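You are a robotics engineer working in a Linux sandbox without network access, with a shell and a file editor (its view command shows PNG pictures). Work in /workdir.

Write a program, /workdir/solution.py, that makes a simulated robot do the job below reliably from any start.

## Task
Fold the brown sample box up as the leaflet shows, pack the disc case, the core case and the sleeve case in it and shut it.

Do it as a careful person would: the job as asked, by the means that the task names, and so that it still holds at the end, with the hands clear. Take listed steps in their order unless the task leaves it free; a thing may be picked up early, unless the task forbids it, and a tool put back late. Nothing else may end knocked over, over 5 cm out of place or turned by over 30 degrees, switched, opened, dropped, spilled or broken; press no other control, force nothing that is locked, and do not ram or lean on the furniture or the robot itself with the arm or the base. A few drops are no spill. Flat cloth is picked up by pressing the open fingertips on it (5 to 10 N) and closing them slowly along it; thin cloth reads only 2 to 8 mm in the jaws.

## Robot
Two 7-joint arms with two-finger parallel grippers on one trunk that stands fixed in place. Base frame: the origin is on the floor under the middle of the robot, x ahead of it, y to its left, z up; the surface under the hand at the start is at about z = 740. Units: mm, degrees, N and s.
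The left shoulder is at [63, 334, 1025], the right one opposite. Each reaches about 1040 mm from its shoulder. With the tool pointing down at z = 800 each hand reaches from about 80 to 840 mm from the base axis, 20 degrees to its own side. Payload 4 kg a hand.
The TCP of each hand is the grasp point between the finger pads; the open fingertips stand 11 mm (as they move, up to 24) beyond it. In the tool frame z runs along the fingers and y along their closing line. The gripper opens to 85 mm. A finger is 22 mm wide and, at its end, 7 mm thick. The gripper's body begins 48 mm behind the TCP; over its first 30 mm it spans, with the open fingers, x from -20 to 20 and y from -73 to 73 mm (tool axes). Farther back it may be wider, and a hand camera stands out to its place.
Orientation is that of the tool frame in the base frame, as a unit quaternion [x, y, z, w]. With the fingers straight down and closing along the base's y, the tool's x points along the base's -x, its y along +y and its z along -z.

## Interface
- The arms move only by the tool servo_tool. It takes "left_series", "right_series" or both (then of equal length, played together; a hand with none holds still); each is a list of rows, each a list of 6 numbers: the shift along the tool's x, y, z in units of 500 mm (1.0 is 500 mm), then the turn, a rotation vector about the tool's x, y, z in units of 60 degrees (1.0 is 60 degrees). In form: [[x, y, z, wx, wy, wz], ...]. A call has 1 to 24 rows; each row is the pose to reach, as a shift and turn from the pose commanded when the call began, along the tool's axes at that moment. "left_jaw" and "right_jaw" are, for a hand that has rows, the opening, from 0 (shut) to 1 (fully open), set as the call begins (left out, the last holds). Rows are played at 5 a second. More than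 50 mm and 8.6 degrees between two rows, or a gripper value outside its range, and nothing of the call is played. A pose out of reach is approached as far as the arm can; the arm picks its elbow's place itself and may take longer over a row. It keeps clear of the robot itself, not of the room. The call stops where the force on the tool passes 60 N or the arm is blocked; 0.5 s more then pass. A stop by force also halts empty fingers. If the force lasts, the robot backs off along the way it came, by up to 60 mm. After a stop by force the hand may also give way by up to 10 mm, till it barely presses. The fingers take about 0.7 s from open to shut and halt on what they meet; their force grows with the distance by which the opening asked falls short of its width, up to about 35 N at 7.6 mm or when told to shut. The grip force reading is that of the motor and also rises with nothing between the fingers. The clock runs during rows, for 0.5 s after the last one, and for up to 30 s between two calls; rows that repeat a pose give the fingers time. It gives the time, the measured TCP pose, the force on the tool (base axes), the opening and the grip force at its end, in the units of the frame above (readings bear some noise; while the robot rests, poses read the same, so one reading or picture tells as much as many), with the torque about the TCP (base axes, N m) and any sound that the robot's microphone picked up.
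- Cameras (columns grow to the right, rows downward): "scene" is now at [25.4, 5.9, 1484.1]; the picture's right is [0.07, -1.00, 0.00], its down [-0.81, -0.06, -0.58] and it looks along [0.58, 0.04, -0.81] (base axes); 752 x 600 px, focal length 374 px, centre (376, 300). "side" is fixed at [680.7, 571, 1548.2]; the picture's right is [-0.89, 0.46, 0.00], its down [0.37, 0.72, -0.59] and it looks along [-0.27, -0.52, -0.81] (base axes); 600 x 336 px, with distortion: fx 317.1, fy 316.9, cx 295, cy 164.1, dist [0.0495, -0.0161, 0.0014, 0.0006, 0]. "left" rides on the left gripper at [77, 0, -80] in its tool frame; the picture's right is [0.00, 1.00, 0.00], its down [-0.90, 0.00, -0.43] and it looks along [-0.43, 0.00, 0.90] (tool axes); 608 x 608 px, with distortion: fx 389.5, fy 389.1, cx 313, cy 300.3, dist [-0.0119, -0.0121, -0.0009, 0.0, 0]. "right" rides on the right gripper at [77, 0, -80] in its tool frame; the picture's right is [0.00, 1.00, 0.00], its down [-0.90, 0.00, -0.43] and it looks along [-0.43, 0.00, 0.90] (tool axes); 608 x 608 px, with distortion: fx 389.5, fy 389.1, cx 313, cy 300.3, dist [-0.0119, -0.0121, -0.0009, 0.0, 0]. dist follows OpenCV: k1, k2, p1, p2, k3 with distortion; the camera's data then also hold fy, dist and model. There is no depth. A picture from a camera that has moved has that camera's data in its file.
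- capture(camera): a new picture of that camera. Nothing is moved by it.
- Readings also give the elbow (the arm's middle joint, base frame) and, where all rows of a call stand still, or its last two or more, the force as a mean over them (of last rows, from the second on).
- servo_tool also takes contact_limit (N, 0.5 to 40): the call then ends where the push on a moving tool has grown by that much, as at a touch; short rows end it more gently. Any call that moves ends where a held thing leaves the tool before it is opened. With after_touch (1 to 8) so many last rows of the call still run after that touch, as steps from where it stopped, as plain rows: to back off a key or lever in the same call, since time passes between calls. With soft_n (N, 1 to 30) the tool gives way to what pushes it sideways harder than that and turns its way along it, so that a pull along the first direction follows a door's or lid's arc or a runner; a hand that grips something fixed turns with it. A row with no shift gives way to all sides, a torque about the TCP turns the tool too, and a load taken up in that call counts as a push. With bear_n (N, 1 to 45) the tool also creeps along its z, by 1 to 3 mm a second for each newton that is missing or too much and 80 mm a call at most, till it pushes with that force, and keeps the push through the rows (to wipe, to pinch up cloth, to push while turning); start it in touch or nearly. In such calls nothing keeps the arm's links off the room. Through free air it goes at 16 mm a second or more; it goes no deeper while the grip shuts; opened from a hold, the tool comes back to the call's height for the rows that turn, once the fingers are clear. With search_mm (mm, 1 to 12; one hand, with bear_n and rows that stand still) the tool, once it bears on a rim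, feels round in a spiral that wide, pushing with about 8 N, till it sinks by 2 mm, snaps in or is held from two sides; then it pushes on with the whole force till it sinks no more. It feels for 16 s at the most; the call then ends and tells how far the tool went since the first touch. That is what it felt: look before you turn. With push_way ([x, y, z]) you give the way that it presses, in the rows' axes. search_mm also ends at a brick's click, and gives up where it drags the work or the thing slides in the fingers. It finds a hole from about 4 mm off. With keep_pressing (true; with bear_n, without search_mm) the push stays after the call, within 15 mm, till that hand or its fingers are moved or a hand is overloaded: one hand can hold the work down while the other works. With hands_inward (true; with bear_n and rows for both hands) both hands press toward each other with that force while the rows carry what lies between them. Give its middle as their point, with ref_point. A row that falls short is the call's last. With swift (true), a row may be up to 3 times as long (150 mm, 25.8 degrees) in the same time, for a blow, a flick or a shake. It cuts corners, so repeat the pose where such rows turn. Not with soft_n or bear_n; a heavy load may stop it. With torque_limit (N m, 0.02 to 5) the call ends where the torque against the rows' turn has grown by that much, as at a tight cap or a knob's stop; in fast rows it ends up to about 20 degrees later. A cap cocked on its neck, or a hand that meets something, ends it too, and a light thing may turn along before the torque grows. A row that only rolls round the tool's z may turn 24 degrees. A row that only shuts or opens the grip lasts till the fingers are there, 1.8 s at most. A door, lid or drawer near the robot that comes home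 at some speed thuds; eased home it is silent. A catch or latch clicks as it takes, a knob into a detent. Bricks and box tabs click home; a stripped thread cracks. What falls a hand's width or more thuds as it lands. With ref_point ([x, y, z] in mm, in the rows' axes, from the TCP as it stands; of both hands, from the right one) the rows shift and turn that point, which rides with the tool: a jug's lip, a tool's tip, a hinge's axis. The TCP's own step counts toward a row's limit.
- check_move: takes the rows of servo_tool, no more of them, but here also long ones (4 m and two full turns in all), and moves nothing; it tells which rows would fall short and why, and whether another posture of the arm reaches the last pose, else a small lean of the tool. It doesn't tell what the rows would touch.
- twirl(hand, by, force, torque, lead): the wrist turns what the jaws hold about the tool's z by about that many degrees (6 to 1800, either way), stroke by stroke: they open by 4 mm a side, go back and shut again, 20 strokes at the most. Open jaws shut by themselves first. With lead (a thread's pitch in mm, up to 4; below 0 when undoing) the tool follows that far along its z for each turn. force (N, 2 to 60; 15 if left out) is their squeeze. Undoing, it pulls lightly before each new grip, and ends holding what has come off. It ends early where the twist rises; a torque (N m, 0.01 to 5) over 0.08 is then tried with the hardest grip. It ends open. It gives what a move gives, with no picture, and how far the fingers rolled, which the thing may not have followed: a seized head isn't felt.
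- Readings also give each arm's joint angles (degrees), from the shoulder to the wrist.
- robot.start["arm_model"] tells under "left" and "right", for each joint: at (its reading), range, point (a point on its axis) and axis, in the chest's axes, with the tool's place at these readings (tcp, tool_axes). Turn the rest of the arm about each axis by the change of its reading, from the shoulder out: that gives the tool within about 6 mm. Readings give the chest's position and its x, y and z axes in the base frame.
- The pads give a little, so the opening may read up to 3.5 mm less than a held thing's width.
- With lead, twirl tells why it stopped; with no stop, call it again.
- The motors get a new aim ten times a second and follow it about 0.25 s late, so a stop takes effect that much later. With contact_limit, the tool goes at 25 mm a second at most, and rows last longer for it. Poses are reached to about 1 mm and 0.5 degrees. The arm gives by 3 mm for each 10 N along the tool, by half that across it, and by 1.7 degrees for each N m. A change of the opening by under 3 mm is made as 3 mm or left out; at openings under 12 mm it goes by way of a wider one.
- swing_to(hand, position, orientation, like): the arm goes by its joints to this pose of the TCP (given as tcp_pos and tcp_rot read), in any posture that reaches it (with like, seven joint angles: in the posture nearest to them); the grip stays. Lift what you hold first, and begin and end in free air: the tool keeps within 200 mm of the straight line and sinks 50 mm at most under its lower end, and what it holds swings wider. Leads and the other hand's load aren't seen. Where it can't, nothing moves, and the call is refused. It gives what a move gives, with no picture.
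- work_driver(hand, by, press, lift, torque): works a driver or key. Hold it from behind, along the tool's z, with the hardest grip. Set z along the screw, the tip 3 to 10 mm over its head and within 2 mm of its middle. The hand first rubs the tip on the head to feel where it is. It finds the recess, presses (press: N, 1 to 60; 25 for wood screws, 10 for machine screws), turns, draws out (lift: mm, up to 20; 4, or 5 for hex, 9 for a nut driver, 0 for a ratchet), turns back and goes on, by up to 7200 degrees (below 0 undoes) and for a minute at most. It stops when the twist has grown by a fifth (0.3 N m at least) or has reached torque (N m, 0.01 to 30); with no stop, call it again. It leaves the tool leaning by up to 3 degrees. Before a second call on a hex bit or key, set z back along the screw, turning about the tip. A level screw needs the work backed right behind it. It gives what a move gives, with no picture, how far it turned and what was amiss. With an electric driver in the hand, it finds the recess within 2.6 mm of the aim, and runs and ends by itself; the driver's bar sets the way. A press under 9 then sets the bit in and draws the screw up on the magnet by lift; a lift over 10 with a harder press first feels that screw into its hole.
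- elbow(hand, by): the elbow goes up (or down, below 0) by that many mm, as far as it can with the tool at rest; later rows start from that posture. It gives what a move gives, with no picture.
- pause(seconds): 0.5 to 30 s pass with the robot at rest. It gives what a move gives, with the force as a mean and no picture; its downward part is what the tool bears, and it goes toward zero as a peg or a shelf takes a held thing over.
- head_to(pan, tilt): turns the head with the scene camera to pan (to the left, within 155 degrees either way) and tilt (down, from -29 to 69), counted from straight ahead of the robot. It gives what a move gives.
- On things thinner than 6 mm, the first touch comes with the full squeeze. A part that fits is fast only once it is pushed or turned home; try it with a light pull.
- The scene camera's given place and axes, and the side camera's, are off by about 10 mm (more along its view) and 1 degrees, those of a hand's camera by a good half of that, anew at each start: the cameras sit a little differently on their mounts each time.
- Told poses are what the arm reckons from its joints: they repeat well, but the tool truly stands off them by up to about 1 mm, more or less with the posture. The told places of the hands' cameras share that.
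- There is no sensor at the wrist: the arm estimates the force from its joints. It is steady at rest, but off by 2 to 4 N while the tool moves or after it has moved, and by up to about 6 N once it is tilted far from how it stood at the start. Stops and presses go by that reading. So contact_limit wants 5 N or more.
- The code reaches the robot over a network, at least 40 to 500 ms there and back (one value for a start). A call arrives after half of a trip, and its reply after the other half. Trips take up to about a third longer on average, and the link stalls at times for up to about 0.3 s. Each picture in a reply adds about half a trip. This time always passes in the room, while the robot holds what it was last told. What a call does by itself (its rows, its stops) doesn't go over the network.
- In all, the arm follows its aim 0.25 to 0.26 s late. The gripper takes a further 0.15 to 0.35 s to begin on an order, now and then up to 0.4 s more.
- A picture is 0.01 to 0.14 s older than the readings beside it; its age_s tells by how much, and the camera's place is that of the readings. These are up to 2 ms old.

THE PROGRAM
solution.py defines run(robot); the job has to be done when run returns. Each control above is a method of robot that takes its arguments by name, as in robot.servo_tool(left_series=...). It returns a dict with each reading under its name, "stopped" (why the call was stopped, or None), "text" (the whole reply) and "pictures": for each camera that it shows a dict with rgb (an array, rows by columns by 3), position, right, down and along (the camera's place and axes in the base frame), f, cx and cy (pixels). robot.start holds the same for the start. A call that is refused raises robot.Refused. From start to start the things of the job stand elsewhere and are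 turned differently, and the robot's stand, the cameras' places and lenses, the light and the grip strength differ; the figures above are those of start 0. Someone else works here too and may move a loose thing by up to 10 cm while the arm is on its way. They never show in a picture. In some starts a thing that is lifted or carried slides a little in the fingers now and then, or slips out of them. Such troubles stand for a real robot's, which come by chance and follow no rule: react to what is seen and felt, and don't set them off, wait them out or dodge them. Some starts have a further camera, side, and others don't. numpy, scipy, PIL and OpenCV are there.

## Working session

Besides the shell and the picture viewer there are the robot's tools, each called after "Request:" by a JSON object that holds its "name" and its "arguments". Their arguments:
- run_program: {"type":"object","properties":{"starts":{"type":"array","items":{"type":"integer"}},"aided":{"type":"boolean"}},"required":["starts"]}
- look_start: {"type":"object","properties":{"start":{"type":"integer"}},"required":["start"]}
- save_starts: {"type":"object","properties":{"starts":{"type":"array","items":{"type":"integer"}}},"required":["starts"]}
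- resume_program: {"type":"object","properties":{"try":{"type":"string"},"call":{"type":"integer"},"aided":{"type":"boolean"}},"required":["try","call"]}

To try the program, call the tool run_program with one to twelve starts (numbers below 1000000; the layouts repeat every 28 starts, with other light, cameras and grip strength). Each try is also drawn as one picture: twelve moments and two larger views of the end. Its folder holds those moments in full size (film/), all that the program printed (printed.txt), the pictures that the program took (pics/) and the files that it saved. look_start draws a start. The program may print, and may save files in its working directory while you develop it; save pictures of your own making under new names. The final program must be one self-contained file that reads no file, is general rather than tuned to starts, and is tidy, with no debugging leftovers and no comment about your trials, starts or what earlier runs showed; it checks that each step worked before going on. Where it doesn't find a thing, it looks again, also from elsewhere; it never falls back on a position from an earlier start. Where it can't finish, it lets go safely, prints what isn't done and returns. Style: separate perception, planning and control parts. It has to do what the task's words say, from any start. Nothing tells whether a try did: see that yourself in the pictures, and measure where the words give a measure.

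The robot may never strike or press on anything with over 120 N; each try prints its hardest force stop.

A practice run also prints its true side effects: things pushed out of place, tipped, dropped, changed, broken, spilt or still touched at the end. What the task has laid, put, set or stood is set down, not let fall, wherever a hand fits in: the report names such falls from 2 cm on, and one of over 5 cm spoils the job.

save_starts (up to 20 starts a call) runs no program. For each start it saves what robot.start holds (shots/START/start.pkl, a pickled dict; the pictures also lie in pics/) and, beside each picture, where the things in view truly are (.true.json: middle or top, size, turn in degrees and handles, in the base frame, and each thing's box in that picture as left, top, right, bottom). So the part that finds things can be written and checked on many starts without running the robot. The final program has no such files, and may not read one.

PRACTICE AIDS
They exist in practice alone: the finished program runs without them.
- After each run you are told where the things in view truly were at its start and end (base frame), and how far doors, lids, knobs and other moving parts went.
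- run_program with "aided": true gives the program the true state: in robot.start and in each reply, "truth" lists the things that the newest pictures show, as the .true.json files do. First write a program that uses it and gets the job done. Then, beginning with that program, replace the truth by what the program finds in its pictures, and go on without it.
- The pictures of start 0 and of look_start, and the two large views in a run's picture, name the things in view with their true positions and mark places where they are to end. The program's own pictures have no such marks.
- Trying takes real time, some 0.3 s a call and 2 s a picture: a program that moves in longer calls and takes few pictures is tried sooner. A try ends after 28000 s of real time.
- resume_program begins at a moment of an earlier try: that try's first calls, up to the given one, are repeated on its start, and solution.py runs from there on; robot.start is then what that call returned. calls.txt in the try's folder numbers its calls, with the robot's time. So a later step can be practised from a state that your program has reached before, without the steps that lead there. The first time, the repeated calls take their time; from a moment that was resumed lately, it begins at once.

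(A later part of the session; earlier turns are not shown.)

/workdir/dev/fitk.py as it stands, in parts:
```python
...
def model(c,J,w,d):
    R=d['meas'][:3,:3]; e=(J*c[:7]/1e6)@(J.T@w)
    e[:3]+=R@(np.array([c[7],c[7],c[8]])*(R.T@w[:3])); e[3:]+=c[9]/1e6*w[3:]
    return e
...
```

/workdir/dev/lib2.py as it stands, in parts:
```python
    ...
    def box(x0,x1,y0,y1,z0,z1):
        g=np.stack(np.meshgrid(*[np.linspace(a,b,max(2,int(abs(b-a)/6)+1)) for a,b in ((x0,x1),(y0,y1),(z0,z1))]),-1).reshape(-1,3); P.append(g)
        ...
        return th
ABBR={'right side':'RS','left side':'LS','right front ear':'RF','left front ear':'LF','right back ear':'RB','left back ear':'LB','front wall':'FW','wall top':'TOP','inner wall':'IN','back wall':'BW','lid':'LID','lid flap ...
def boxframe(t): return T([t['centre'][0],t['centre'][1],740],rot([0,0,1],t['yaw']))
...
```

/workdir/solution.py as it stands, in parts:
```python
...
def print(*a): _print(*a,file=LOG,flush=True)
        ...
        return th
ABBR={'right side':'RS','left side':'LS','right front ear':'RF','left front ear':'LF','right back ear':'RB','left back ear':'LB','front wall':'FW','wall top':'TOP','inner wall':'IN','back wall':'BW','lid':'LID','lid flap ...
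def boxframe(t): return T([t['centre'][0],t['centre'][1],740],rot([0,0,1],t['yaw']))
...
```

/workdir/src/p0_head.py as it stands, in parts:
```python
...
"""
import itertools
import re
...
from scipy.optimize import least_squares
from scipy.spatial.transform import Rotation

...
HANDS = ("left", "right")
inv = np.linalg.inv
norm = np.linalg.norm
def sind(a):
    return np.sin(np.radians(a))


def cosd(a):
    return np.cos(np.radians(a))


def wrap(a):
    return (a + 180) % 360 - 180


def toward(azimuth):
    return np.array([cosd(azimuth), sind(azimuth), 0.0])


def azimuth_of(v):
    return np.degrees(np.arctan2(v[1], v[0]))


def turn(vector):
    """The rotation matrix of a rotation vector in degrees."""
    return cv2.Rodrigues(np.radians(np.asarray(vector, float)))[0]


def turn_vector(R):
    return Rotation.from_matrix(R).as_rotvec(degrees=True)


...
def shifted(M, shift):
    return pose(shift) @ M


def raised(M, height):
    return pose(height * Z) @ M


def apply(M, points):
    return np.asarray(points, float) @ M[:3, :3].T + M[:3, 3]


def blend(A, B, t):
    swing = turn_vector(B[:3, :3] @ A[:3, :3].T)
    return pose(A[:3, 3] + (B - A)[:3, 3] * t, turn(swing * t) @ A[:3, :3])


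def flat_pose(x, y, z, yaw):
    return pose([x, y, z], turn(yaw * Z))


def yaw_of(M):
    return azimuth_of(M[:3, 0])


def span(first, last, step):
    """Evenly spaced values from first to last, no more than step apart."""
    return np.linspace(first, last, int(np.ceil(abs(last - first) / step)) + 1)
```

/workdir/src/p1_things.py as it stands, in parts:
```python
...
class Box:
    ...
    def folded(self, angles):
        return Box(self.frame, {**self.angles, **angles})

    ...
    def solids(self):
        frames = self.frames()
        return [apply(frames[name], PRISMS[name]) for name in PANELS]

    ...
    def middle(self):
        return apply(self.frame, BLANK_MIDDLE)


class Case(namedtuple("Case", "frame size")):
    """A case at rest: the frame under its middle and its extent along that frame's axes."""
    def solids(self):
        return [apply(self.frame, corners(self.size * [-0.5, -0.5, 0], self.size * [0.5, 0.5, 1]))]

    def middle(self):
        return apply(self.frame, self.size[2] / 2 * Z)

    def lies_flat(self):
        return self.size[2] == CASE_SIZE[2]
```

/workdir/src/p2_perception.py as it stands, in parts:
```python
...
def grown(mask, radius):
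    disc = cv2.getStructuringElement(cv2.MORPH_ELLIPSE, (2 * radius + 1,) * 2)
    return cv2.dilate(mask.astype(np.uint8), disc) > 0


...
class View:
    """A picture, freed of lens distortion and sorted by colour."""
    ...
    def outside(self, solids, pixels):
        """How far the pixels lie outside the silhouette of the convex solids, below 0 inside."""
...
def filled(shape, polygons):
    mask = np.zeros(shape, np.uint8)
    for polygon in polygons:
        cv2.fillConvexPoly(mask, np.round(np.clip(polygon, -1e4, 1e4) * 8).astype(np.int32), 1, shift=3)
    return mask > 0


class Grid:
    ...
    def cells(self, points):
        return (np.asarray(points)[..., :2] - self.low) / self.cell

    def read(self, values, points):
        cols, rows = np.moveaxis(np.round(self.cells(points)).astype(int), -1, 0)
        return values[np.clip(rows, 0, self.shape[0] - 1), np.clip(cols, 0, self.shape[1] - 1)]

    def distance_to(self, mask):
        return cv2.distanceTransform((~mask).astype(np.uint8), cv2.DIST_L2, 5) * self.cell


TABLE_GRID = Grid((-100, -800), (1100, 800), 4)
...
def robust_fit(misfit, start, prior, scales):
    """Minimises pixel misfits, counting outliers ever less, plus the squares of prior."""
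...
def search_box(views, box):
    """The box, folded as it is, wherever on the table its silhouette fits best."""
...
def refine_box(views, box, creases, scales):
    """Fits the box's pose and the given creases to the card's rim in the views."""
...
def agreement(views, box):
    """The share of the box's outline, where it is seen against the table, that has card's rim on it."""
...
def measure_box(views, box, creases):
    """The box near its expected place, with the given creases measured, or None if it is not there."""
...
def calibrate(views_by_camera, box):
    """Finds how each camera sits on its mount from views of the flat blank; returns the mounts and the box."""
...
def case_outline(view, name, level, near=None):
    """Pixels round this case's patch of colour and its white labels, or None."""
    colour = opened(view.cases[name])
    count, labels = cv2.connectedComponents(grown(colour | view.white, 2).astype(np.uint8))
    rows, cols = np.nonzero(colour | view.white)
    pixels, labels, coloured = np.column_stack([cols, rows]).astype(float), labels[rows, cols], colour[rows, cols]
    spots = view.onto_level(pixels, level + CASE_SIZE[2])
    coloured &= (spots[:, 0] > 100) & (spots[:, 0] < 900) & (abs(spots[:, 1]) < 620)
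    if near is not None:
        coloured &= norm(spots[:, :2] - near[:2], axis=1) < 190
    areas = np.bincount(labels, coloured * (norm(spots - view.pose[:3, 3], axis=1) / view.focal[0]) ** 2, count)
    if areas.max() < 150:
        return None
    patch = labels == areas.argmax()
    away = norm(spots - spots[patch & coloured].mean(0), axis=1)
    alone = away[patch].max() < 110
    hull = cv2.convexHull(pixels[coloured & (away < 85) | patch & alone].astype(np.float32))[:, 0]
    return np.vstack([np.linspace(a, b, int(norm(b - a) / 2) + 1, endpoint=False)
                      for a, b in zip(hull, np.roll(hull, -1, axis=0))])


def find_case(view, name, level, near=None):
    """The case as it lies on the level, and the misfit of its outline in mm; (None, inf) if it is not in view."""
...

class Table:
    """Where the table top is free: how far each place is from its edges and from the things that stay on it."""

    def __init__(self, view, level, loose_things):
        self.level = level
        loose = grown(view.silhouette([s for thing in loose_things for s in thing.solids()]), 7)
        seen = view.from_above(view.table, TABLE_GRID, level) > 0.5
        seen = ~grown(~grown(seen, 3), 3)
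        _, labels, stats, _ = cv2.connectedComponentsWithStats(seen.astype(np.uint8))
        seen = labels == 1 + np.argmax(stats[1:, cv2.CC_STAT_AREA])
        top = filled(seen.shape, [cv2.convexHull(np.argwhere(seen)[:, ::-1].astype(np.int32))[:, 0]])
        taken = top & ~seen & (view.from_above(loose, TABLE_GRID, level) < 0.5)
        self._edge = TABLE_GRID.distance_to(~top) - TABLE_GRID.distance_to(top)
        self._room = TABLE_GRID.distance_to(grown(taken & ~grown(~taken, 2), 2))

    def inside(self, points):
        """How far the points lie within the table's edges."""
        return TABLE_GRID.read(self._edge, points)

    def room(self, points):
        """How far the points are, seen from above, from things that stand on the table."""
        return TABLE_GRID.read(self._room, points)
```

```bash
cd /workdir; cat > src/p1b_robot.py <<'E'
TIP = 23.7
TIP_HALF_WIDTH = 11.0
JAW_MAX = 85.0
UPPER_ARM, FOREARM, WRIST = 421.0, 314.4, 309.5
JOINT_STIFFNESS = 1000 * np.array([4200, 1330, 500, 750, 430, 440, 390.0])
TOOL_GIVE = np.array([0.05, 0.05, 0.33])


def other(hand):
    return HANDS[1 - HANDS.index(hand)]


def own_side(hand):
    return 1 if hand == "left" else -1


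def attitude(camera, lean=0, way=0):
    """Fingers down, with the camera toward one azimuth and the wrist leaning toward another."""
    return turn(toward(way + 90) * lean) @ turn(camera * Z) @ np.diag([1.0, -1, -1])


def heading_and_tilt(R):
    axis = np.cross(Z, -R[:, 2])
    tilt = axis / max(norm(axis), 1e-9) * np.degrees(np.arctan2(norm(axis), -R[2, 2]))
    return azimuth_of(turn(-tilt) @ R[:, 0]), tilt


def tip_length(opening):
    """How far the fingertips stand beyond the TCP; they swing on links as they open."""
    return TIP - 57.15 + np.sqrt(57.15 ** 2 - max(opening / 2 - 6, 0) ** 2)


def tip_at(point, R, opening=0, across=(0, 0)):
    """The tool pose that puts the fingertips' middle, or a place beside it, at the point."""
    return pose(np.asarray(point, float) - R @ [*across, tip_length(opening)], R)


def backed(M, distance):
    return M @ pose(-distance * Z)


@functools.lru_cache(maxsize=None)
def hand_shape(opening):
    """Points that fill the gripper, its camera and the wrist, in the tool frame."""
    tip, half = tip_length(opening), opening / 2
    blocks = [((-20, -43, -95), (20, 43, -48)), ((-58, -16, -112), (-38, 16, -72)),
              ((62, -17, -100), (96, 17, -66)), ((40, -46, -170), (85, 46, -138))]
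    for s in (1, -1):
        blocks += [((-11, s * half, tip - 37), (11, s * (half + 6.5), tip)),
                   ((-8, s * half, tip - 40), (8, s * (half + 13), tip - 6)),
                   ((-17, s * half, tip - 70), (17, s * (half + 30), tip - 48)),
                   ((-17, s * 20, -80), (17, s * (63 + half / 4), tip - 75))]
    points = [list(itertools.product(*(span(a, b, 16) for a, b in zip(*block)))) for block in blocks]
    points += [[toward(a) * (38 if z > -140 else 46) + z * Z for a in range(0, 360, 30)] for z in range(-80, -350, -22)]
    return np.vstack(points)


class Arm:
    """The kinematics of one arm."""

    def __init__(self, model, chest):
        self.points, self.tcp = apply(chest, model["point"]), apply(chest, model["tcp"])
        self.axes, self.readings = np.array(model["axis"]) @ chest[:3, :3].T, model["at"]
        self.shoulder = np.array([*self.points[0, :2], self.points[1, 2]])
        self.roll_sign = np.sign(self.axes[6] @ (self.points[5] - self.tcp))

    def jacobian(self, angles):
        M, points, axes = np.eye(4), [], []
        for point, axis, zero, angle in zip(self.points, self.axes, self.readings, angles):
            points.append(apply(M, point))
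            axes.append(M[:3, :3] @ axis)
            R = turn(axes[-1] * (angle - zero))
            M = pose(points[-1] - R @ points[-1], R) @ M
        return np.vstack([np.cross(axes, apply(M, self.tcp) - points).T, np.transpose(axes)])

    def aim_for(self, M, force, angles):
        """The pose to ask for so that the arm, giving way to this force on the fingertips, stands at M."""
        R, J = M[:3, :3], self.jacobian(angles)
        give = (J / JOINT_STIFFNESS) @ J.T @ np.r_[force, np.cross(TIP * R[:, 2], force)]
        shift = give[:3] + R @ (TOOL_GIVE * (R.T @ force))
        return pose(M[:3, 3] - shift, turn(-np.degrees(give[3:])) @ R)

    def joints(self, M):
        """The places of the elbow, taken as high as it can be, and of the wrist."""
        wrist = apply(M, -WRIST * Z)
        reach = np.clip(norm(wrist - self.shoulder), 150, UPPER_ARM + FOREARM - 1)
        along = (wrist - self.shoulder) / norm(wrist - self.shoulder)
        up = Z - along[2] * along
        ahead = (reach ** 2 + UPPER_ARM ** 2 - FOREARM ** 2) / (2 * reach)
        return self.shoulder + ahead * along + np.sqrt(UPPER_ARM ** 2 - ahead ** 2) * up / norm(up), wrist

    def roll(self, M):
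        """About the last joint's angle: 0 with the camera facing away from the shoulder."""
        return wrap(heading_and_tilt(M[:3, :3])[0] - self.bearing(M))

    def bearing(self, M):
        return azimuth_of(apply(M, -WRIST * Z) - self.shoulder)


E
sed -i 's/^import itertools/import functools\nimport itertools/; s/^from scipy.spatial.transform/from scipy.spatial import cKDTree\nfrom scipy.spatial.transform/' src/p0_head.py
cat > src/p3_planning.py <<'E'
# =============================================================================
# Planning
# =============================================================================

Stroke = namedtuple("Stroke", "hand poses opening detail cost", defaults=(0, None, 0))
Grip = namedtuple("Grip", "hand pose width cost")


def penalty(value, good, bad):
    """0 on the good side of good, 1 at bad, and steep beyond."""
    share = max((value - good) / (bad - good), 0)
    return share ** 2 + 10 * max(share - 1, 0)


def finger(crease, out, up, camera):
    """Upright shut fingers with the lower edge of their inner side so far out from a crease and up from the table."""
    return crease @ tip_at([out + TIP_HALF_WIDTH, 0, up], attitude(camera))


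def under_side(angle, radius):
    """Where a point on a panel's underside is at this fold angle: out from the crease, and up."""
    half = CARD / 2
    return radius * cosd(angle) + half * sind(angle), half + radius * sind(angle) - half * cosd(angle)


def folding_finger(crease, width, angle, camera):
    """The finger pose that holds a panel at this angle: by its edge up to upright, then by its underside."""
    if angle < 90:
        out, up = under_side(angle, width)
        return finger(crease, out, max(up - 11, 1.5), camera)
    return finger(crease, *under_side(angle, width - 11), camera)


def resting_on(point, R):
    """Shut fingers over the point, with their lowest corner at its height."""
    return tip_at(np.asarray(point) + Z * (abs(R[2, :2]) @ [8, 4.5]), R)


def route(arm, start, goal, height, roll):
    """Poses up to the height, across and down; the wrist, now at roll, turns the way its joint allows."""
    (heading, tilt), (last_heading, last_tilt) = (heading_and_tilt(M[:3, :3]) for M in (start, goal))
    roll += wrap(arm.roll(start) - roll)
    swing = arm.roll(goal) - roll + wrap(arm.bearing(goal) - arm.bearing(start))
    swing += wrap(last_heading - heading - swing)
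    first, last = (raised(M, max(height - M[2, 3], 0))[:3, 3] for M in (start, goal))
    return [pose(first + (last - first) * t, turn(tilt + (last_tilt - tilt) * t) @ attitude(heading + swing * t))
            for t in np.linspace(0, 1, 9)] + [goal]


def watch_poses(box):
    """A pose for each hand from which its camera sees the box."""
    x, y, z = box.middle()
    x, y = np.clip(x + 15, 330, 520), np.clip(y, -80, 80)
    return {hand: pose([x, y + 190 * own_side(hand), z + 255], attitude(0)) for hand in HANDS}


def calibration_poses(box):
    """Pairs of poses that show the blank to both cameras, turned and tilted differently each time."""
    watch = watch_poses(box)
    places = {hand: watch[hand][:3, 3] - [25, 70 * own_side(hand), 10] for hand in HANDS}
    return [{hand: pose(places[hand], attitude(camera * own_side(hand), lean, 90 * own_side(hand))) for hand in HANDS}
            for camera, lean in ((-80, 28), (80, 0))] + [watch]


class Planner:
    """Chooses hands, attitudes and places by how far they keep from every limit."""

    def __init__(self, arms, table):
        self.arms, self.table = arms, table

    def strain(self, hand, poses):
        """How near the worst of the poses comes to the arm's joint limits."""
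        arm, worst = self.arms[hand], 0
        for M, roll in zip(poses, np.unwrap([arm.roll(M) for M in poses], period=360)):
            elbow, wrist = arm.joints(M)
            reach = norm(wrist - arm.shoulder)
            bend = np.degrees(np.arccos(np.clip((wrist - elbow) @ M[:3, 2] / norm(wrist - elbow), -1, 1)))
            worst = max(worst, penalty(reach, 300, 252) + penalty(reach, 640, 720)
                        + penalty(bend, 90, 112) + penalty(abs(roll), 100, 155))
        return worst

    def crowding(self, poses, opening):
        """How near the hand comes to the things that stand on the table."""
        points = np.vstack([apply(M, hand_shape(opening)) for M in poses])
        points = points[points[:, 2] < self.table.level + 300]
        return penalty((self.table.room(points) + 0.1 * (points[:, 2] - self.table.level)).min(), 60, 15)

    def cost(self, stroke):
        return stroke.cost + self.strain(stroke.hand, stroke.poses) + self.crowding(stroke.poses, stroke.opening)

    def best(self, strokes):
        return min(strokes, key=self.cost)

    def _forearm(self, hand, M):
        elbow, wrist = self.arms[hand].joints(M)
        return np.vstack([np.linspace(elbow, wrist, 7), np.linspace(wrist, apply(M, -190 * Z), 3)])

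    def beside(self, stroke, poses):
        """For each of these poses of the other hand, the cost of its being there during the stroke."""
        swept = cKDTree(np.vstack([apply(M, hand_shape(stroke.opening)) for M in stroke.poses]))
        links = cKDTree(np.vstack([self._forearm(stroke.hand, M) for M in stroke.poses]))
        return np.array([penalty(min(swept.query(apply(M, hand_shape(0)), distance_upper_bound=60)[0].min(), 60), 55, 15)
                         + penalty(links.query(self._forearm(other(stroke.hand), M))[0].min(), 210, 125) for M in poses])

    def with_hold(self, box, options):
        """Of (stroke, spot) options the best stroke, and a pose in which the other hand presses on its spot."""
        walls = [np.linspace(a, b, 12) for solid in box.solids() for a, b in itertools.combinations(solid[::2], 2)]
        walls = np.vstack(walls + [[box.middle() + 900 * Z]])
        walls = cKDTree(walls[walls[:, 2] > self.table.level + 10])
        leans = [(lean, way) for lean in (14, 28) for way in range(0, 360, 45)]
        attitudes = [attitude(way + offset, lean, way) for lean, way in leans for offset in (0, 90, 180, 270)]
        found = []
        for stroke, spot in options:
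            holds = [box.frame @ resting_on([*spot, CARD], R) for R in attitudes]
            costs = self.beside(stroke, holds) + [
                self.cost(Stroke(other(stroke.hand), [M])) + 0.3 * (1 + M[2, 2])
                + penalty(walls.query(apply(M, hand_shape(0)))[0].min(), 25, 6) for M in holds]
            found.append((self.cost(stroke) + costs.min(), stroke, holds[costs.argmin()]))
        return min(found, key=lambda option: option[0])[1:]

    def panel_fold(self, box, holds):
        """How to fold one of the panels in holds, which maps each to the spot to hold down meanwhile."""
        options = []
        for (name, spot), hand, camera in itertools.product(holds.items(), HANDS, (0, 180)):
            crease, width = box.crease(name), PANELS[name].width
            poses = [finger(crease, out, 0, camera) for out in (width + 6, 0, -0.8 * width)]
            off_table = penalty(self.table.inside(apply(crease, (width + 8) * X)), 15, -5)
            options.append((Stroke(hand, poses, 0, (name, camera), off_table), spot))
        return self.with_hold(box, options)

    def work_place(self):
        """Where the box is to be folded: its front to the robot's left, with room for the hands on either side."""
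        def cost(place):
            x, y, yaw = place
            frame = flat_pose(x, y, self.table.level, yaw)
            near = apply(frame, [(143, -100, 0), (143, 100, 0), (130, 200, 0)])
            far = apply(frame, [(-143, y, 0) for y in range(-140, 241, 40)])
            ends = apply(frame, [(0, -150, 0), (0, 250, 0)])
            return (penalty(self.table.inside(near).min(), 30, 0) + penalty(self.table.room(far).min(), 110, 25)
                    + penalty(self.table.room(apply(frame, BLANK_MIDDLE)), BLANK_RADIUS + 25, BLANK_RADIUS + 5)
                    + penalty(self.table.inside(ends).min(), 60, 10)
                    + ((x - 430) / 150) ** 2 + ((y - 55) / 90) ** 2 + ((yaw - 180) / 20) ** 2)

        x, y, yaw = min(itertools.product(range(300, 561, 5), range(-5, 136, 10), range(168, 193, 4)), key=cost)
        return flat_pose(x, y, self.table.level, yaw)

    @staticmethod
    def slides(box, goal):
        """The two ways to the goal: straight to its place, then round one way or the other."""
        first, last, yaw = box.middle(), apply(goal, BLANK_MIDDLE), yaw_of(box.frame)
        swing = wrap(yaw_of(goal) - yaw)
        for angle in (swing, swing - 360 * np.sign(swing)):
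            places = [(p, yaw) for p in np.linspace(first, last, 5)] + [(last, a) for a in span(yaw, yaw + angle, 8)]
            yield abs(angle), [flat_pose(*p, a) @ pose(-BLANK_MIDDLE) for p, a in places]

    def slide(self, box, goal):
        """How to pinch a raised side and slide the blank to the goal."""
        strokes = []
        for name, hand, camera in itertools.product(("right side", "left side"), HANDS, (90, 270)):
            angle = box.angles[name]
            for along in (35, -35) * (angle > 55):
                pinch = inv(box.frame) @ box.crease(name) @ pose([0, along, CARD / 2], turn(Y * (90 - angle)))
                pinch = pinch @ tip_at([0, 0, 16], attitude(camera))
                strokes += [Stroke(hand, [frame @ pinch for frame in frames], 40, frames[-1], swing / 400)
                            for swing, frames in self.slides(box, goal)]
        return self.best(strokes)

    def work_zone(self, box, goal):
        """For each cell of the table, how far it is from all that the blank and the fingers will sweep."""
        def footprint(frame):
            return filled(TABLE_GRID.shape, [cv2.convexHull(
                TABLE_GRID.cells(np.vstack(box.at(frame).solids())).astype(np.float32))[:, 0]])

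        swept = sum(footprint(frame) for frame in next(self.slides(box, goal))[1][:5]) > 0
        circle = norm(TABLE_GRID.points(goal[2, 3]) - apply(goal, BLANK_MIDDLE), axis=2) < BLANK_RADIUS + 30
        return TABLE_GRID.distance_to(grown(swept, 4) | grown(footprint(box.frame), 9) | circle)

    def grips(self, case, neighbours=(), hands=HANDS, axes=(0, 1), leans=(0, 12, -12, 24, -24)):
        """The ways to grip a case across these of its axes, best first."""
        others = cKDTree(np.vstack([[900 * Z], *neighbours]))
        found = []
        for hand, axis, flip, lean in itertools.product(hands, axes, (0, 180), leans):
            width, camera = case.size[axis], 90 * (1 - axis) + flip
            opening = min(width + 16, JAW_MAX)
            depth = max(case.size[2] - 16, 5) + 8 * abs(sind(lean))
            M = case.frame @ tip_at(depth * Z, attitude(camera, lean, camera), width)
            gap = others.query(apply(M, hand_shape(opening)))[0].min()
            cost = self.cost(Stroke(hand, [M], opening)) + penalty(gap, 16, 4) + abs(lean) / 80
            found.append(Grip(hand, M, width, cost))
        return sorted(found, key=lambda grip: grip.cost)

    def parking(self, case, grip, zone, others):
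        """A free place for the case, out of the work zone and easy to pick from."""
        spots = TABLE_GRID.points(self.table.level)[::4, ::4].reshape(-1, 3)
        spots = spots[(TABLE_GRID.read(zone, spots) > 50) & (self.table.inside(spots) > 50)]
        reach = norm((spots - self.arms[grip.hand].shoulder)[:, :2], axis=1)
        spots = spots[(reach > 250) & (reach < 680)]

        def cost(spot):
            move = spot - case.frame[:3, 3]
            way = np.linspace(case.frame[:3, 3], spot, 8)[2:]
            upright = pose(spot + 25 * Z, attitude(azimuth_of(spot - self.arms[grip.hand].shoulder)))
            return (norm(move) / 500 + penalty(self.table.inside(spot), 100, 45)
                    + penalty(self.table.room(way).min(), 60, 10) + penalty(self.table.room(spot), 150, 70)
                    + sum(penalty(norm((spot - c.middle())[:2]), 135, 100) for c in others)
                    + self.strain(grip.hand, [shifted(grip.pose, move)]) + self.strain(grip.hand, [upright]))

        return shifted(case.frame, min(spots, key=cost) - case.frame[:3, 3]) if len(spots) else None


E
cat > src/p4_control.py <<'E'
# =============================================================================
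# Control
# =============================================================================

class Mishap(Exception):
    """A move did not go as planned; the step is to be looked at and tried again."""


class Hands:
    """Moves both hands through poses given in the base frame."""

    def __init__(self, robot):
        self.robot, self.reply, self.clicks = robot, robot.start, 0
        chest = pose(self.reply["chest position"], np.transpose(self.reply["chest axes"]))
        self.arms = {hand: Arm(self.reply["arm_model"][hand], chest) for hand in HANDS}
        self.aim = {hand: self.pose(hand) for hand in HANDS}
        self.jaw = {hand: self.opening(hand) for hand in HANDS}

    def pose(self, hand):
        return pose(self.reply[f"{hand}_tcp_pos"], Rotation.from_quat(self.reply[f"{hand}_tcp_rot"]).as_matrix())

    def force(self, hand):
        return np.array(self.reply[f"{hand}_contact_force"])

    def opening(self, hand):
        return self.reply[f"{hand}_opening"]

    def angles(self, hand):
        return self.reply[f"{hand}_joint angles"]

    def loaded(self, hand, M, force):
        """The aim at which the hand stands at M with this force on its fingertips."""
        return self.arms[hand].aim_for(M, np.asarray(force, float), self.angles(hand))

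    def pause(self, seconds):
        self._take(self.robot.pause(seconds=seconds))

    def go(self, hand, path, jaw=None, **options):
        return self.move({hand: path}, {} if jaw is None else {hand: jaw}, **options)

    def grip(self, hand, opening):
        """Sets the opening and gives the fingers time."""
        self.go(hand, self.aim[hand], opening, rest=4)

    def move(self, paths, jaws=(), step=45, rest=0, guard=None, carrying=False):
        """Takes the hands through their paths together, by at most step mm a row.

        Returns False where a touch of guard newtons ended the move early.
        """
        rows = self._rows(paths, step, rest)
        jaws = dict(jaws)
        self.jaw.update(jaws)
        while any(rows.values()):
            before = dict(self.aim)
            stop = self._play({hand: poses[:24] for hand, poses in rows.items()}, jaws, guard)
            if not stop:
                rows, jaws = {hand: poses[24:] for hand, poses in rows.items()}, {}
            elif "held thing" in stop and not carrying:
                row = re.search(r"row (\d+)", stop)
                left = {hand: poses[min(int(row[1]) if row else 1, len(poses)) - 1:] for hand, poses in rows.items()}
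                count = len(next(iter(left.values())))
                rows = self._rows({hand: left.get(hand, [before[hand]] * count) for hand in HANDS}, step, 0)
            elif guard and "held thing" not in stop:
                return False
            else:
                raise Mishap(stop)
        return True

    def travel(self, goals, height, jaws=(), **options):
        """Takes the hands through free air to their goals, no lower than the height on the way."""
        self.move({hand: route(self.arms[hand], self.aim[hand], goal, height,
                               self.arms[hand].roll_sign * self.angles(hand)[6])
                   for hand, goal in goals.items()}, jaws, rest=1, **options)
        for hand in goals:
            if norm(self.force(hand)) < 9:
                self.aim[hand] = self.pose(hand)

    def _rows(self, paths, step, rest):
        """Poses along the paths, near enough to each other to be the rows of a call."""
        paths = {hand: [self.aim[hand], *np.reshape(path, (-1, 4, 4))] for hand, path in paths.items()}
        legs = {hand: list(zip(path, path[1:])) for hand, path in paths.items()}
        lengths = np.max([[max(norm((B - A)[:3, 3]) / step, norm(turn_vector(A[:3, :3].T @ B[:3, :3])) / 8)
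                           for A, B in pairs] for pairs in legs.values()], axis=0)
        ends = np.r_[0, np.cumsum(lengths + 1e-6)]
        times = np.interp(span(0, ends[-1], 1)[1:], ends, range(len(ends)))
        for corner, (before, after) in enumerate(zip(lengths, lengths[1:]), 1):
            if min(before, after) > 0.05 and self._bends(paths, corner):
                times = np.r_[times[abs(times - corner) > 1e-3], corner]
        times = [*np.sort(times), *[len(lengths)] * rest]
        indices = np.minimum(np.array(times, int), len(lengths) - 1)
        return {hand: [blend(*pairs[i], t - i) for i, t in zip(indices, times)] for hand, pairs in legs.items()}

    @staticmethod
    def _bends(paths, corner):
        ways = [np.diff([M[:3, 3] for M in path[corner - 1:corner + 2]], axis=0) for path in paths.values()]
        return any(a @ b < cosd(25) * norm(a) * norm(b) for a, b in ways)

    def _play(self, rows, jaws, guard):
        """One call of servo_tool; returns why it stopped, or None."""
        call = {"contact_limit": guard} if guard else {}
        for hand, poses in rows.items():
            steps = [inv(self.aim[hand]) @ M for M in poses]
            call[f"{hand}_series"] = [[*map(float, S[:3, 3] / 500), *map(float, turn_vector(S[:3, :3]) / 60)]
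                                      for S in steps]
            if hand in jaws:
                call[f"{hand}_jaw"] = float(np.clip(jaws[hand] / JAW_MAX, 0, 1))
        self._take(self.robot.servo_tool(**call))
        stop = self.reply["stopped"]
        for hand in HANDS:
            short = f"{hand} hand out of reach" in self.reply["text"]
            if hand in rows and not (stop or short):
                self.aim[hand] = rows[hand][-1]
            elif hand in rows or stop and norm(self.force(hand)) < 9:
                self.aim[hand] = self.pose(hand)
            if short and hand in rows and norm((self.aim[hand] - rows[hand][-1])[:3, 3]) > 25 and not stop:
                raise Mishap(f"the {hand} hand fell short")
        return stop

    def _take(self, reply):
        self.reply = reply
        self.clicks += sum(line.count("click") for line in reply["text"].splitlines() if "heard" in line)


class Eyes:
    """Takes pictures, corrected for how each camera was found to sit on its mount."""

    def __init__(self, robot):
        self.robot, self.mounts = robot, {}

    def view(self, camera):
        picture = self.robot.capture(camera=camera)["pictures"][camera]
        return View(picture, self.mounts.get(camera, np.eye(4)))


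E
grep -h "err" runs/03[0-4]*/log.txt runs/03[0-4]*/*/log.txt 2>/dev/null | head -12 | sed 's/  */ /g'; grep -h "top 1" $(find runs/01[89]* runs/020* runs/032* -name log.txt) -A1 | sed 's/  */ /g' | cut -c1-150 | head -40
```

```text
hold l 582.5 tip [ -0.6 -63.3 42.9] err [-0.6 0.6 7.9] F [ 4.4 -3.3 16.6] [ 24 38 9 105 -32 40 -72]
 40 r 595.5 tip [ 0.5 17.3 109.6] err [0.6 0.2 0.7] F [-1.5 1. 1.4] [ 25 37 -21 91 9 45 -146]
 60 r 598.5 tip [-0.2 -2.9 87. ] err [0. 0. 1.2] F [-1.4 0.4 1.4] [ 28 41 -20 90 10 44 -148]
 75 r 606.4 tip [ -0.2 -11.8 65.6] err [0. 0.3 0.8] F [-0.2 0.4 2. ] 
 85 r 609.6 tip [ -0.4 -14.7 51.5] err [-0.2 0.2 1.8] F [-1.2 1.7 2.6] 
 90 r 612.4 tip [ -0.2 -15.3 44.7] err [-0.1 0.2 2.7] F [0.1 0.9 4.3] 
 94 r 615.1 tip [ -0.3 -15.3 40.9] err [-0.2 0.1 5. ] F [0.7 2. 8.1] 
 98 r 617.9 tip [ -0.4 -15.4 40.6] err [-0.1 -0.6 10.8] F [ 2.9 4. 17.8] 
hold l 291.2 tip [-51.1 170.3 5.9] err [-8.4 -2.7 20.4] F [-1.2 -9.4 25.4] [ 37 70 -4 42 -14 82 -48]
 in r 297.6 tip [140.5 170.2 0.3] err [13.7 0.1 1.3] R1.7 F [22.6 -2.5 6.7] [ 48 34 7 128 -15 19 -34]
 up r 299.8 tip [131.6 173.3 21. ] err [12.5 3.1 1.2] R1.7 F [20.6 1.8 9.8] 
 top 155 r 306.8 tip [ 89.7 169.8 13.7] err [ 0.2 -0.1 2. ] F [ 2.3 -0.4 4.1] 
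 top 147 r 32.7 tip [90.1 -0.4 22.9] err [ 2. -0.3 3.8] F [4.3 0.5 6.9] 
 T RS=71 RF=-1 [[446.0, 46.0, 741.0], 173.0, 0]
--
 top 147 l 76.9 tip [-91.5 0.2 23.8] err [-3. 0.2 4.7] F [-5.3 -1.4 4.4] 
== sides 84.7
--
top 140 0 r 33.5 tip [91.5 -0.7 23.7] err [ 1. -0.7 1.8] F [ 3.5 -0.7 3.3] 
 T RS=70 [[446.0, 46.0, 741.0], 173.0, 0]
top 140 0 r 39.6 tip [91.5 0. 23.2] err [1. 0. 1.3] F [3.9 0.5 3.1] 
 T RS=74 RF=-1 RB=-1 [[446.0, 46.0, 741.0], 173.0, 0]
top 140 15 r 61.6 tip [91.4 0. 23. ] err [0.9 0. 1.1] F [ 3.6 -0.1 3.3] 
 T RS=135 RF=-2 RB=-2 [[446.0, 46.0, 741.0], 173.0, 0]
--
top 160 0 r 68.9 tip [88.6 -0.2 19.8] err [ 1.4 -0.2 7. ] F [ 5.6 2.7 15.2] 
 T RS=144 RF=-20 RB=-20 [[446.0, 46.0, 741.0], 173.0, 0]
--
top 175 0 r 76.6 tip [86.4 -0.5 17.1] err [-0.7 -0.4 11.8] F [ 5.4 7.8 23.7] 
 T RS=153 RF=-50 RB=-50 [[446.0, 46.0, 741.0], 173.0, 0]
--
top 190 0 r 84.7 tip [84.1 -0.1 11.5] err [-2.8 -0.1 13.7] F [ 1.6 7.2 27.2] 
 T RS=161 RF=-79 RB=-79 [[446.0, 46.0, 741.0], 173.0, 0]
--
top 190 10 r 103.9 tip [84.4 -0.6 11.4] err [-2.5 -0.5 13.6] F [ 1.8 6.5 27. ] 
 T RS=161 RF=-79 RB=-79 [[446.0, 46.0, 741.0], 173.0, 0]
--
 top 156 r 45.7 tip [87.2 -0.6 19.7] err [ 1.5 -0.6 4.6] F [3.8 0.8 8.5] 
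 T RS=86 RF=-11 [[446.0, 46.0, 741.0], 173.0, 0]
--
 top 156 l 102.9 tip [-89.4 -0.4 21.3] err [-3.4 -0.4 6.2] F [-4.7 -2.5 7.5] 
== sides 110.8
--
 top 125 l 210.1 tip [ -0. -105.3 28.7] err [-0.1 -2.7 0.9] F [ 1.3 -7.5 1.8] 
 T RS=80 LS=78 RF=83 LF=81 RB=82 LB=82 FW=1 TOP=3 IN=57 [[450.0, 50.0, 741.0], 173.0, 0]
--
 top 180 r 309.1 tip [ 86. 169.7 5.5] err [-0.8 -0.2 2.5] F [-1.2 -0. 4.5] 
 T RS=89 LS=89 RB=82 LB=81 TOP=80 IN=99 RW=172 [[452.0, 47.0, 742.0], 174.0, 0]
--
 top 182 l 357.8 tip [-87.8 170.3 7.5] err [-0.8 0.2 5.2] F [-0.4 -0.5 3.3] 
 T RS=88 LS=88 RB=82 LB=81 TOP=80 IN=99 RW=98 LW=167 [[453.0, 48.0, 742.0], 174.0, 0]
--
```

```bash
cd /workdir; python3 - <<'E'
p='src/p2_perception.py'; s=open(p).read()
s=s.replace('''    hull = cv2.convexHull(pixels[coloured & (away < 85) | patch & alone].astype(np.float32))[:, 0]
''','''    hull = cv2.convexHull(pixels[coloured & (away < 85) | patch & alone].astype(np.float32))[:, 0]
    if (hull < 6).any() or (hull > np.array(colour.shape[::-1]) - 7).any():
        return None
''')
s=s.replace('''class Table:''','''def held_case(view, name, case, across):
    """The case where it sits in the fingers: it may have slid or tipped between them, about the axis across."""
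    outline = case_outline(view, name, case.frame[2, 3] + case.size[2] - CASE_SIZE[2], case.middle())
    if outline is None:
        return case
    sideways, middle = np.cross(across, Z), case.middle()

    def slid(v):
        move = pose(middle + v[0] * sideways + v[1] * Z, turn(v[2] * across)) @ pose(-middle)
        return Case(move @ case.frame, case.size)

    return slid(robust_fit(lambda v: view.outside(slid(v).solids(), outline), np.zeros(3), lambda v: v * 0.3, (20, 3)))


class Table:''')
open(p,'w').write(s)

p='src/p3_planning.py'; s=open(p).read()
s=s.replace('''def route(''','''def ear_finger(box, ear, angle, camera, height=10):
    """The finger pose that has turned an ear in by about this angle."""
    side = PANELS[ear].parent
    sx, sy = np.sign(PANELS[ear].hinge)
    x = 101.5 + 20 * cosd(box.angles[side]) - 38 * sind(angle)
    return box.frame @ tip_at([sx * x, sy * (58.2 + 38 * cosd(angle)), height], attitude(camera))


def inner_wall_pinch(box, angle):
    """The pinch on the upturned inner wall that has raised the front wall to this angle."""
    lean = angle / 4
    y, z = -61.7 - 47.8 * cosd(angle) + 18 * sind(lean), CARD / 2 + 47.8 * sind(angle) + 18 * cosd(lean)
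    return box.frame @ tip_at([0, y, z], attitude(180, lean, 90))


def straddle(box, y, z, lean=0, opening=STRADDLE):
    """Fingers astride the front wall, the outer one's tip so far behind its crease and above the table."""
    return box.frame @ tip_at([-35, -61.7 + y, z], attitude(180, lean, 270), opening, (0, -opening / 2))


def rolling_over(box):
    """From outside the half-raised front wall: one finger stands it up while the other lays the inner wall over."""
    def on_wall(angle, lean, radius=35):
        out, up = under_side(angle, radius)
        return straddle(box, -out, up, lean)

    return [straddle(box, -80, 85, 30), straddle(box, -75, 35, 56), on_wall(50, 56), on_wall(66, 54),
            on_wall(88, 32), on_wall(90, 15), on_wall(90, 0, 30), straddle(box, -CARD / 2, 16)]


def wing_pinch(box, wing, camera, lean, angle):
    """The pinch on a lid wing that has raised the back wall to this angle."""
    sx, inward = np.sign(PANELS[wing].hinge[0]), np.clip(box.angles[wing] - 90, 3, 25)
    R = turn(-sx * inward * Y) @ attitude(camera, lean, 90)
    return box.folded({"back wall": angle}).frames()["lid"] @ tip_at([sx * (97 - 12 * sind(inward)), 165, 13.5], R)


def lid_point(box, back, lid, radius):
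    """A point on the middle line of the lid's outside, so far from its crease, in the box frame."""
    return apply(Box(np.eye(4), {"back wall": back, "lid": lid}).frames()["lid"], [0, 102.6 + radius, 0])


def lid_fingers(box, point, lean, behind=0):
    """Spread fingers leaning back, with the front one's tip at a point of the box frame or behind it."""
    return box.frame @ tip_at(point, attitude(180, lean, 90), LID_SPREAD, (0, -LID_SPREAD / 2 - behind))


def lid_push(box, back, lid):
    """The pose whose front finger holds the lid at these angles from behind."""
    slope, lean = back + lid, 40
    if slope <= 60:
        return lid_fingers(box, lid_point(box, back, lid, 114.6) - 15 * np.array([0, sind(lean), cosd(lean)]), lean, 13)
    radius = np.interp(slope, [70, 110, 140], [100, 85, 58])
    return lid_fingers(box, lid_point(box, back, lid, radius), lean, np.interp(slope, [60, 75, 135, 145], [11, 7, 6.5, 0]))


def lid_clamp(box, lid):
    """The pose with the front finger on the lid at this angle and the other behind the upright back wall."""
    slope = 90 - lid
    radius = (LID_SPREAD * cosd(slope + 16) - CARD / 2 * (1 - sind(slope))) / cosd(slope)
    return lid_fingers(box, lid_point(box, 90, lid, radius), slope + 16)


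def flap_finger(box, lid, flap, radius=23):
    """Shut fingers whose tip holds the flap of the nearly closed lid at this angle."""
    frames = Box(np.eye(4), {"back wall": 90, "lid": lid, "flap": flap}).frames()
    point = apply(frames["flap"], [0, 215.7 + radius, 0])
    return box.frame @ tip_at(point, attitude(270, 12, 270), 0, (-TIP_HALF_WIDTH, 0))


def route(''')
s=s.replace('''Grip = namedtuple("Grip", "hand pose width cost")
''','''Grip = namedtuple("Grip", "hand pose width cost")

STRADDLE = 25
LID_SPREAD = 60
ASIDE = {hand: pose([340, 540 * own_side(hand), 1070], attitude(25 * own_side(hand))) for hand in HANDS}
PACKED_AT = {"disc": (-55, 4.5), "core": (0, 4.5), "sleeve": (55, 4.5)}
''')
s=s.replace('''    def work_place(self):''','''    def ear_fold(self, box, ears):
        """How to fold these ears, which are at the same end of the box."""
        spot = (0, -35 * np.sign(PANELS[ears[0]].hinge[1]))
        return self.with_hold(box, [
            (Stroke(hand, [ear_finger(box, ear, a, camera) for ear in ears for a in (-45, 60, 135)], 0, camera), spot)
            for hand in HANDS for camera in (0, 90, 180, 270)])

    def front_fold(self, box):
        """How to hold the base while the left hand raises the front wall and rolls the inner wall over."""
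        stroke = Stroke("left", [inner_wall_pinch(box, 0), inner_wall_pinch(box, 80), straddle(box, 0, 10)], 36)
        return self.with_hold(box, [(stroke, (x, 45)) for x in (0, 30)])

    def wall_press(self, box):
        """A pose for the right hand's fingertips on top of the front wall, beside the left hand."""
        poses = [box.frame @ tip_at([72, -53, 44], attitude(camera, 20, 350)) for camera in (90, 270)]
        costs = self.beside(Stroke("left", [straddle(box, 0, 10)], STRADDLE), poses)
        return poses[np.argmin(costs + [self.strain("right", [M]) for M in poses])]

    def back_fold(self, box):
        """How to pinch a wing to raise the back wall."""
        options = []
        for wing, camera, lean in itertools.product(("right wing", "left wing"), (90, 270), (18, 28)):
            poses = [wing_pinch(box, wing, camera, lean, angle) for angle in (0, 30, BACK_SWING)]
            spot = (-40 * np.sign(PANELS[wing].hinge[0]), -5)
            options.append((Stroke("right", poses + [lid_push(box, 92, 0)], 26, (wing, camera, lean)), spot))
        return self.with_hold(box, options)

    def work_place(self):''')
s=s.replace("LID_SPREAD = 60\n","LID_SPREAD = 60\nBACK_SWING = 55\n")
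open(p,'w').write(s)
E
cat > src/p5_job.py <<'E'
Recipe = namedtuple("Recipe", "push angle dwell")
CREASE_MOMENT = 1.2


class Folder:
    """The moves that fold card, each from the look before it to fingers clear of the box."""

    def __init__(self, hands, planner):
        self.hands, self.planner = hands, planner

    def approach(self, box, stroke, start, hold, opening=0):
        """Brings the working hand to its start and the other one over the spot it is to hold down."""
        holder = other(stroke.hand)
        self.hands.travel({stroke.hand: start, holder: backed(hold, 20)}, clear_height(box),
                          {stroke.hand: opening, holder: 0})

    def press(self, hand, M, force):
        """Presses with the fingertips at M so that this force acts on them."""
        path = [backed(M, 1)] * int(norm((self.hands.pose(hand) - M)[:3, 3]) > 10)
        self.hands.go(hand, path + [self.hands.loaded(hand, M, force)], step=7, rest=1)
        if self.hands.force(hand) @ force < 0.5 * (force @ force):
            raise Mishap("the holding hand does not bear on the box")

    def leave(self, hand, hold):
        self.hands.go(hand, [hold, backed(hold, 20)], step=12)

    def fold_panel(self, box, holds, recipe):
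        """Folds a panel well past where it is to stay, since it springs back; returns its name."""
        stroke, hold = self.planner.panel_fold(box, holds)
        (name, camera), hand, holder = stroke.detail, stroke.hand, other(stroke.hand)
        crease, panel, angle = box.crease(name), PANELS[name], box.angles[name]
        self.approach(box, stroke, finger(crease, panel.width + 6, 20, camera), hold)
        if angle < 20:
            self.press(holder, hold, 42 * Z - 0.55 * recipe.push * crease[:3, 0])
            crease = self._lift_edge(hand, crease, panel.width, max(angle, 0), recipe.push, camera)
        self.press(holder, hold, 22 * Z)
        self._sweep(hand, crease, panel, max(angle - 15, 20), recipe, camera)
        self.leave(holder, hold)
        return name

    def _lift_edge(self, hand, crease, width, angle, push, camera):
        """Pushes on the panel's edge and takes it up by friction; returns the crease's frame at the height felt."""
        hands, out = self.hands, crease[:3, 0]

        def felt():
            x, _, z = apply(inv(crease) @ hands.pose(hand), TIP * Z)
            return np.array([x - TIP_HALF_WIDTH, z])

        beside = finger(crease, width + 5, 0, camera)
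        hands.go(hand, [raised(beside, 3), hands.loaded(hand, beside, 7 * Z)], step=7, rest=1)
        if felt()[1] > 2.3:
            raise Mishap("the finger came down on something")
        crease = raised(crease, felt()[1])
        hands.go(hand, hands.loaded(hand, finger(crease, width, 0, camera), push * out + 4 * Z), step=5, rest=1)
        if felt()[0] < width - 7:
            raise Mishap("the finger did not meet the edge")
        hands.go(hand, [hands.loaded(hand, finger(crease, width * cosd(a), width * (sind(a) - sind(angle)) + 1, camera),
                                     push * (cosd(a) * out + sind(a) * Z)) for a in span(angle + 5, 55, 10)], step=4)
        if norm(felt() + [0, width * sind(angle)]) < width - 7:
            raise Mishap("the edge slipped off the finger")
        hands.go(hand, [finger(crease, width * 0.6 + 4, width * 0.8 + 2, camera),
                        finger(crease, width + 6, width * 0.8 + 6, camera)], step=9)
        return crease

    def _sweep(self, hand, crease, panel, first, recipe, camera):
        """Takes a panel that stands clear of the table round to the recipe's angle, and lets it back."""
        hands, width = self.hands, panel.width
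        length = np.ptp(np.array(panel.outline) @ toward(panel.outward + 90)[:2])

        def pushing(angle):
            normal = sind(angle) * crease[:3, 0] - cosd(angle) * Z
            force = CREASE_MOMENT * length / (width - 11) * np.clip((angle - 50) / 40, 0, 1)
            return hands.loaded(hand, folding_finger(crease, width, angle, camera), force * normal)

        hands.go(hand, [finger(crease, width + 6, 2, camera), *map(pushing, span(first, recipe.angle, 10))], step=7, rest=1)
        if recipe.dwell:
            hands.pause(recipe.dwell)
        way_back = [folding_finger(crease, width, a, camera) for a in span(recipe.angle - 10, 55, 15)]
        hands.go(hand, way_back + [finger(crease, width / 2 + 10, 58, camera)], step=12)

    def slide(self, box, goal):
        """Pinches a raised side and slides the blank over the table to the goal; returns where it is left."""
        stroke, hands = self.planner.slide(box, goal), self.hands
        hand = stroke.hand
        hands.travel({hand: backed(stroke.poses[0], 40), other(hand): ASIDE[other(hand)]}, clear_height(box),
                     {hand: stroke.opening})
        if not hands.go(hand, stroke.poses[0], guard=8):
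            raise Mishap("the fingers came down on the side")
        hands.grip(hand, 0)
        hands.go(hand, [raised(M, 1) for M in stroke.poses], step=20, rest=1)
        hands.grip(hand, stroke.opening)
        hands.go(hand, backed(stroke.poses[-1], 45))

    def fold_ears(self, box, ears):
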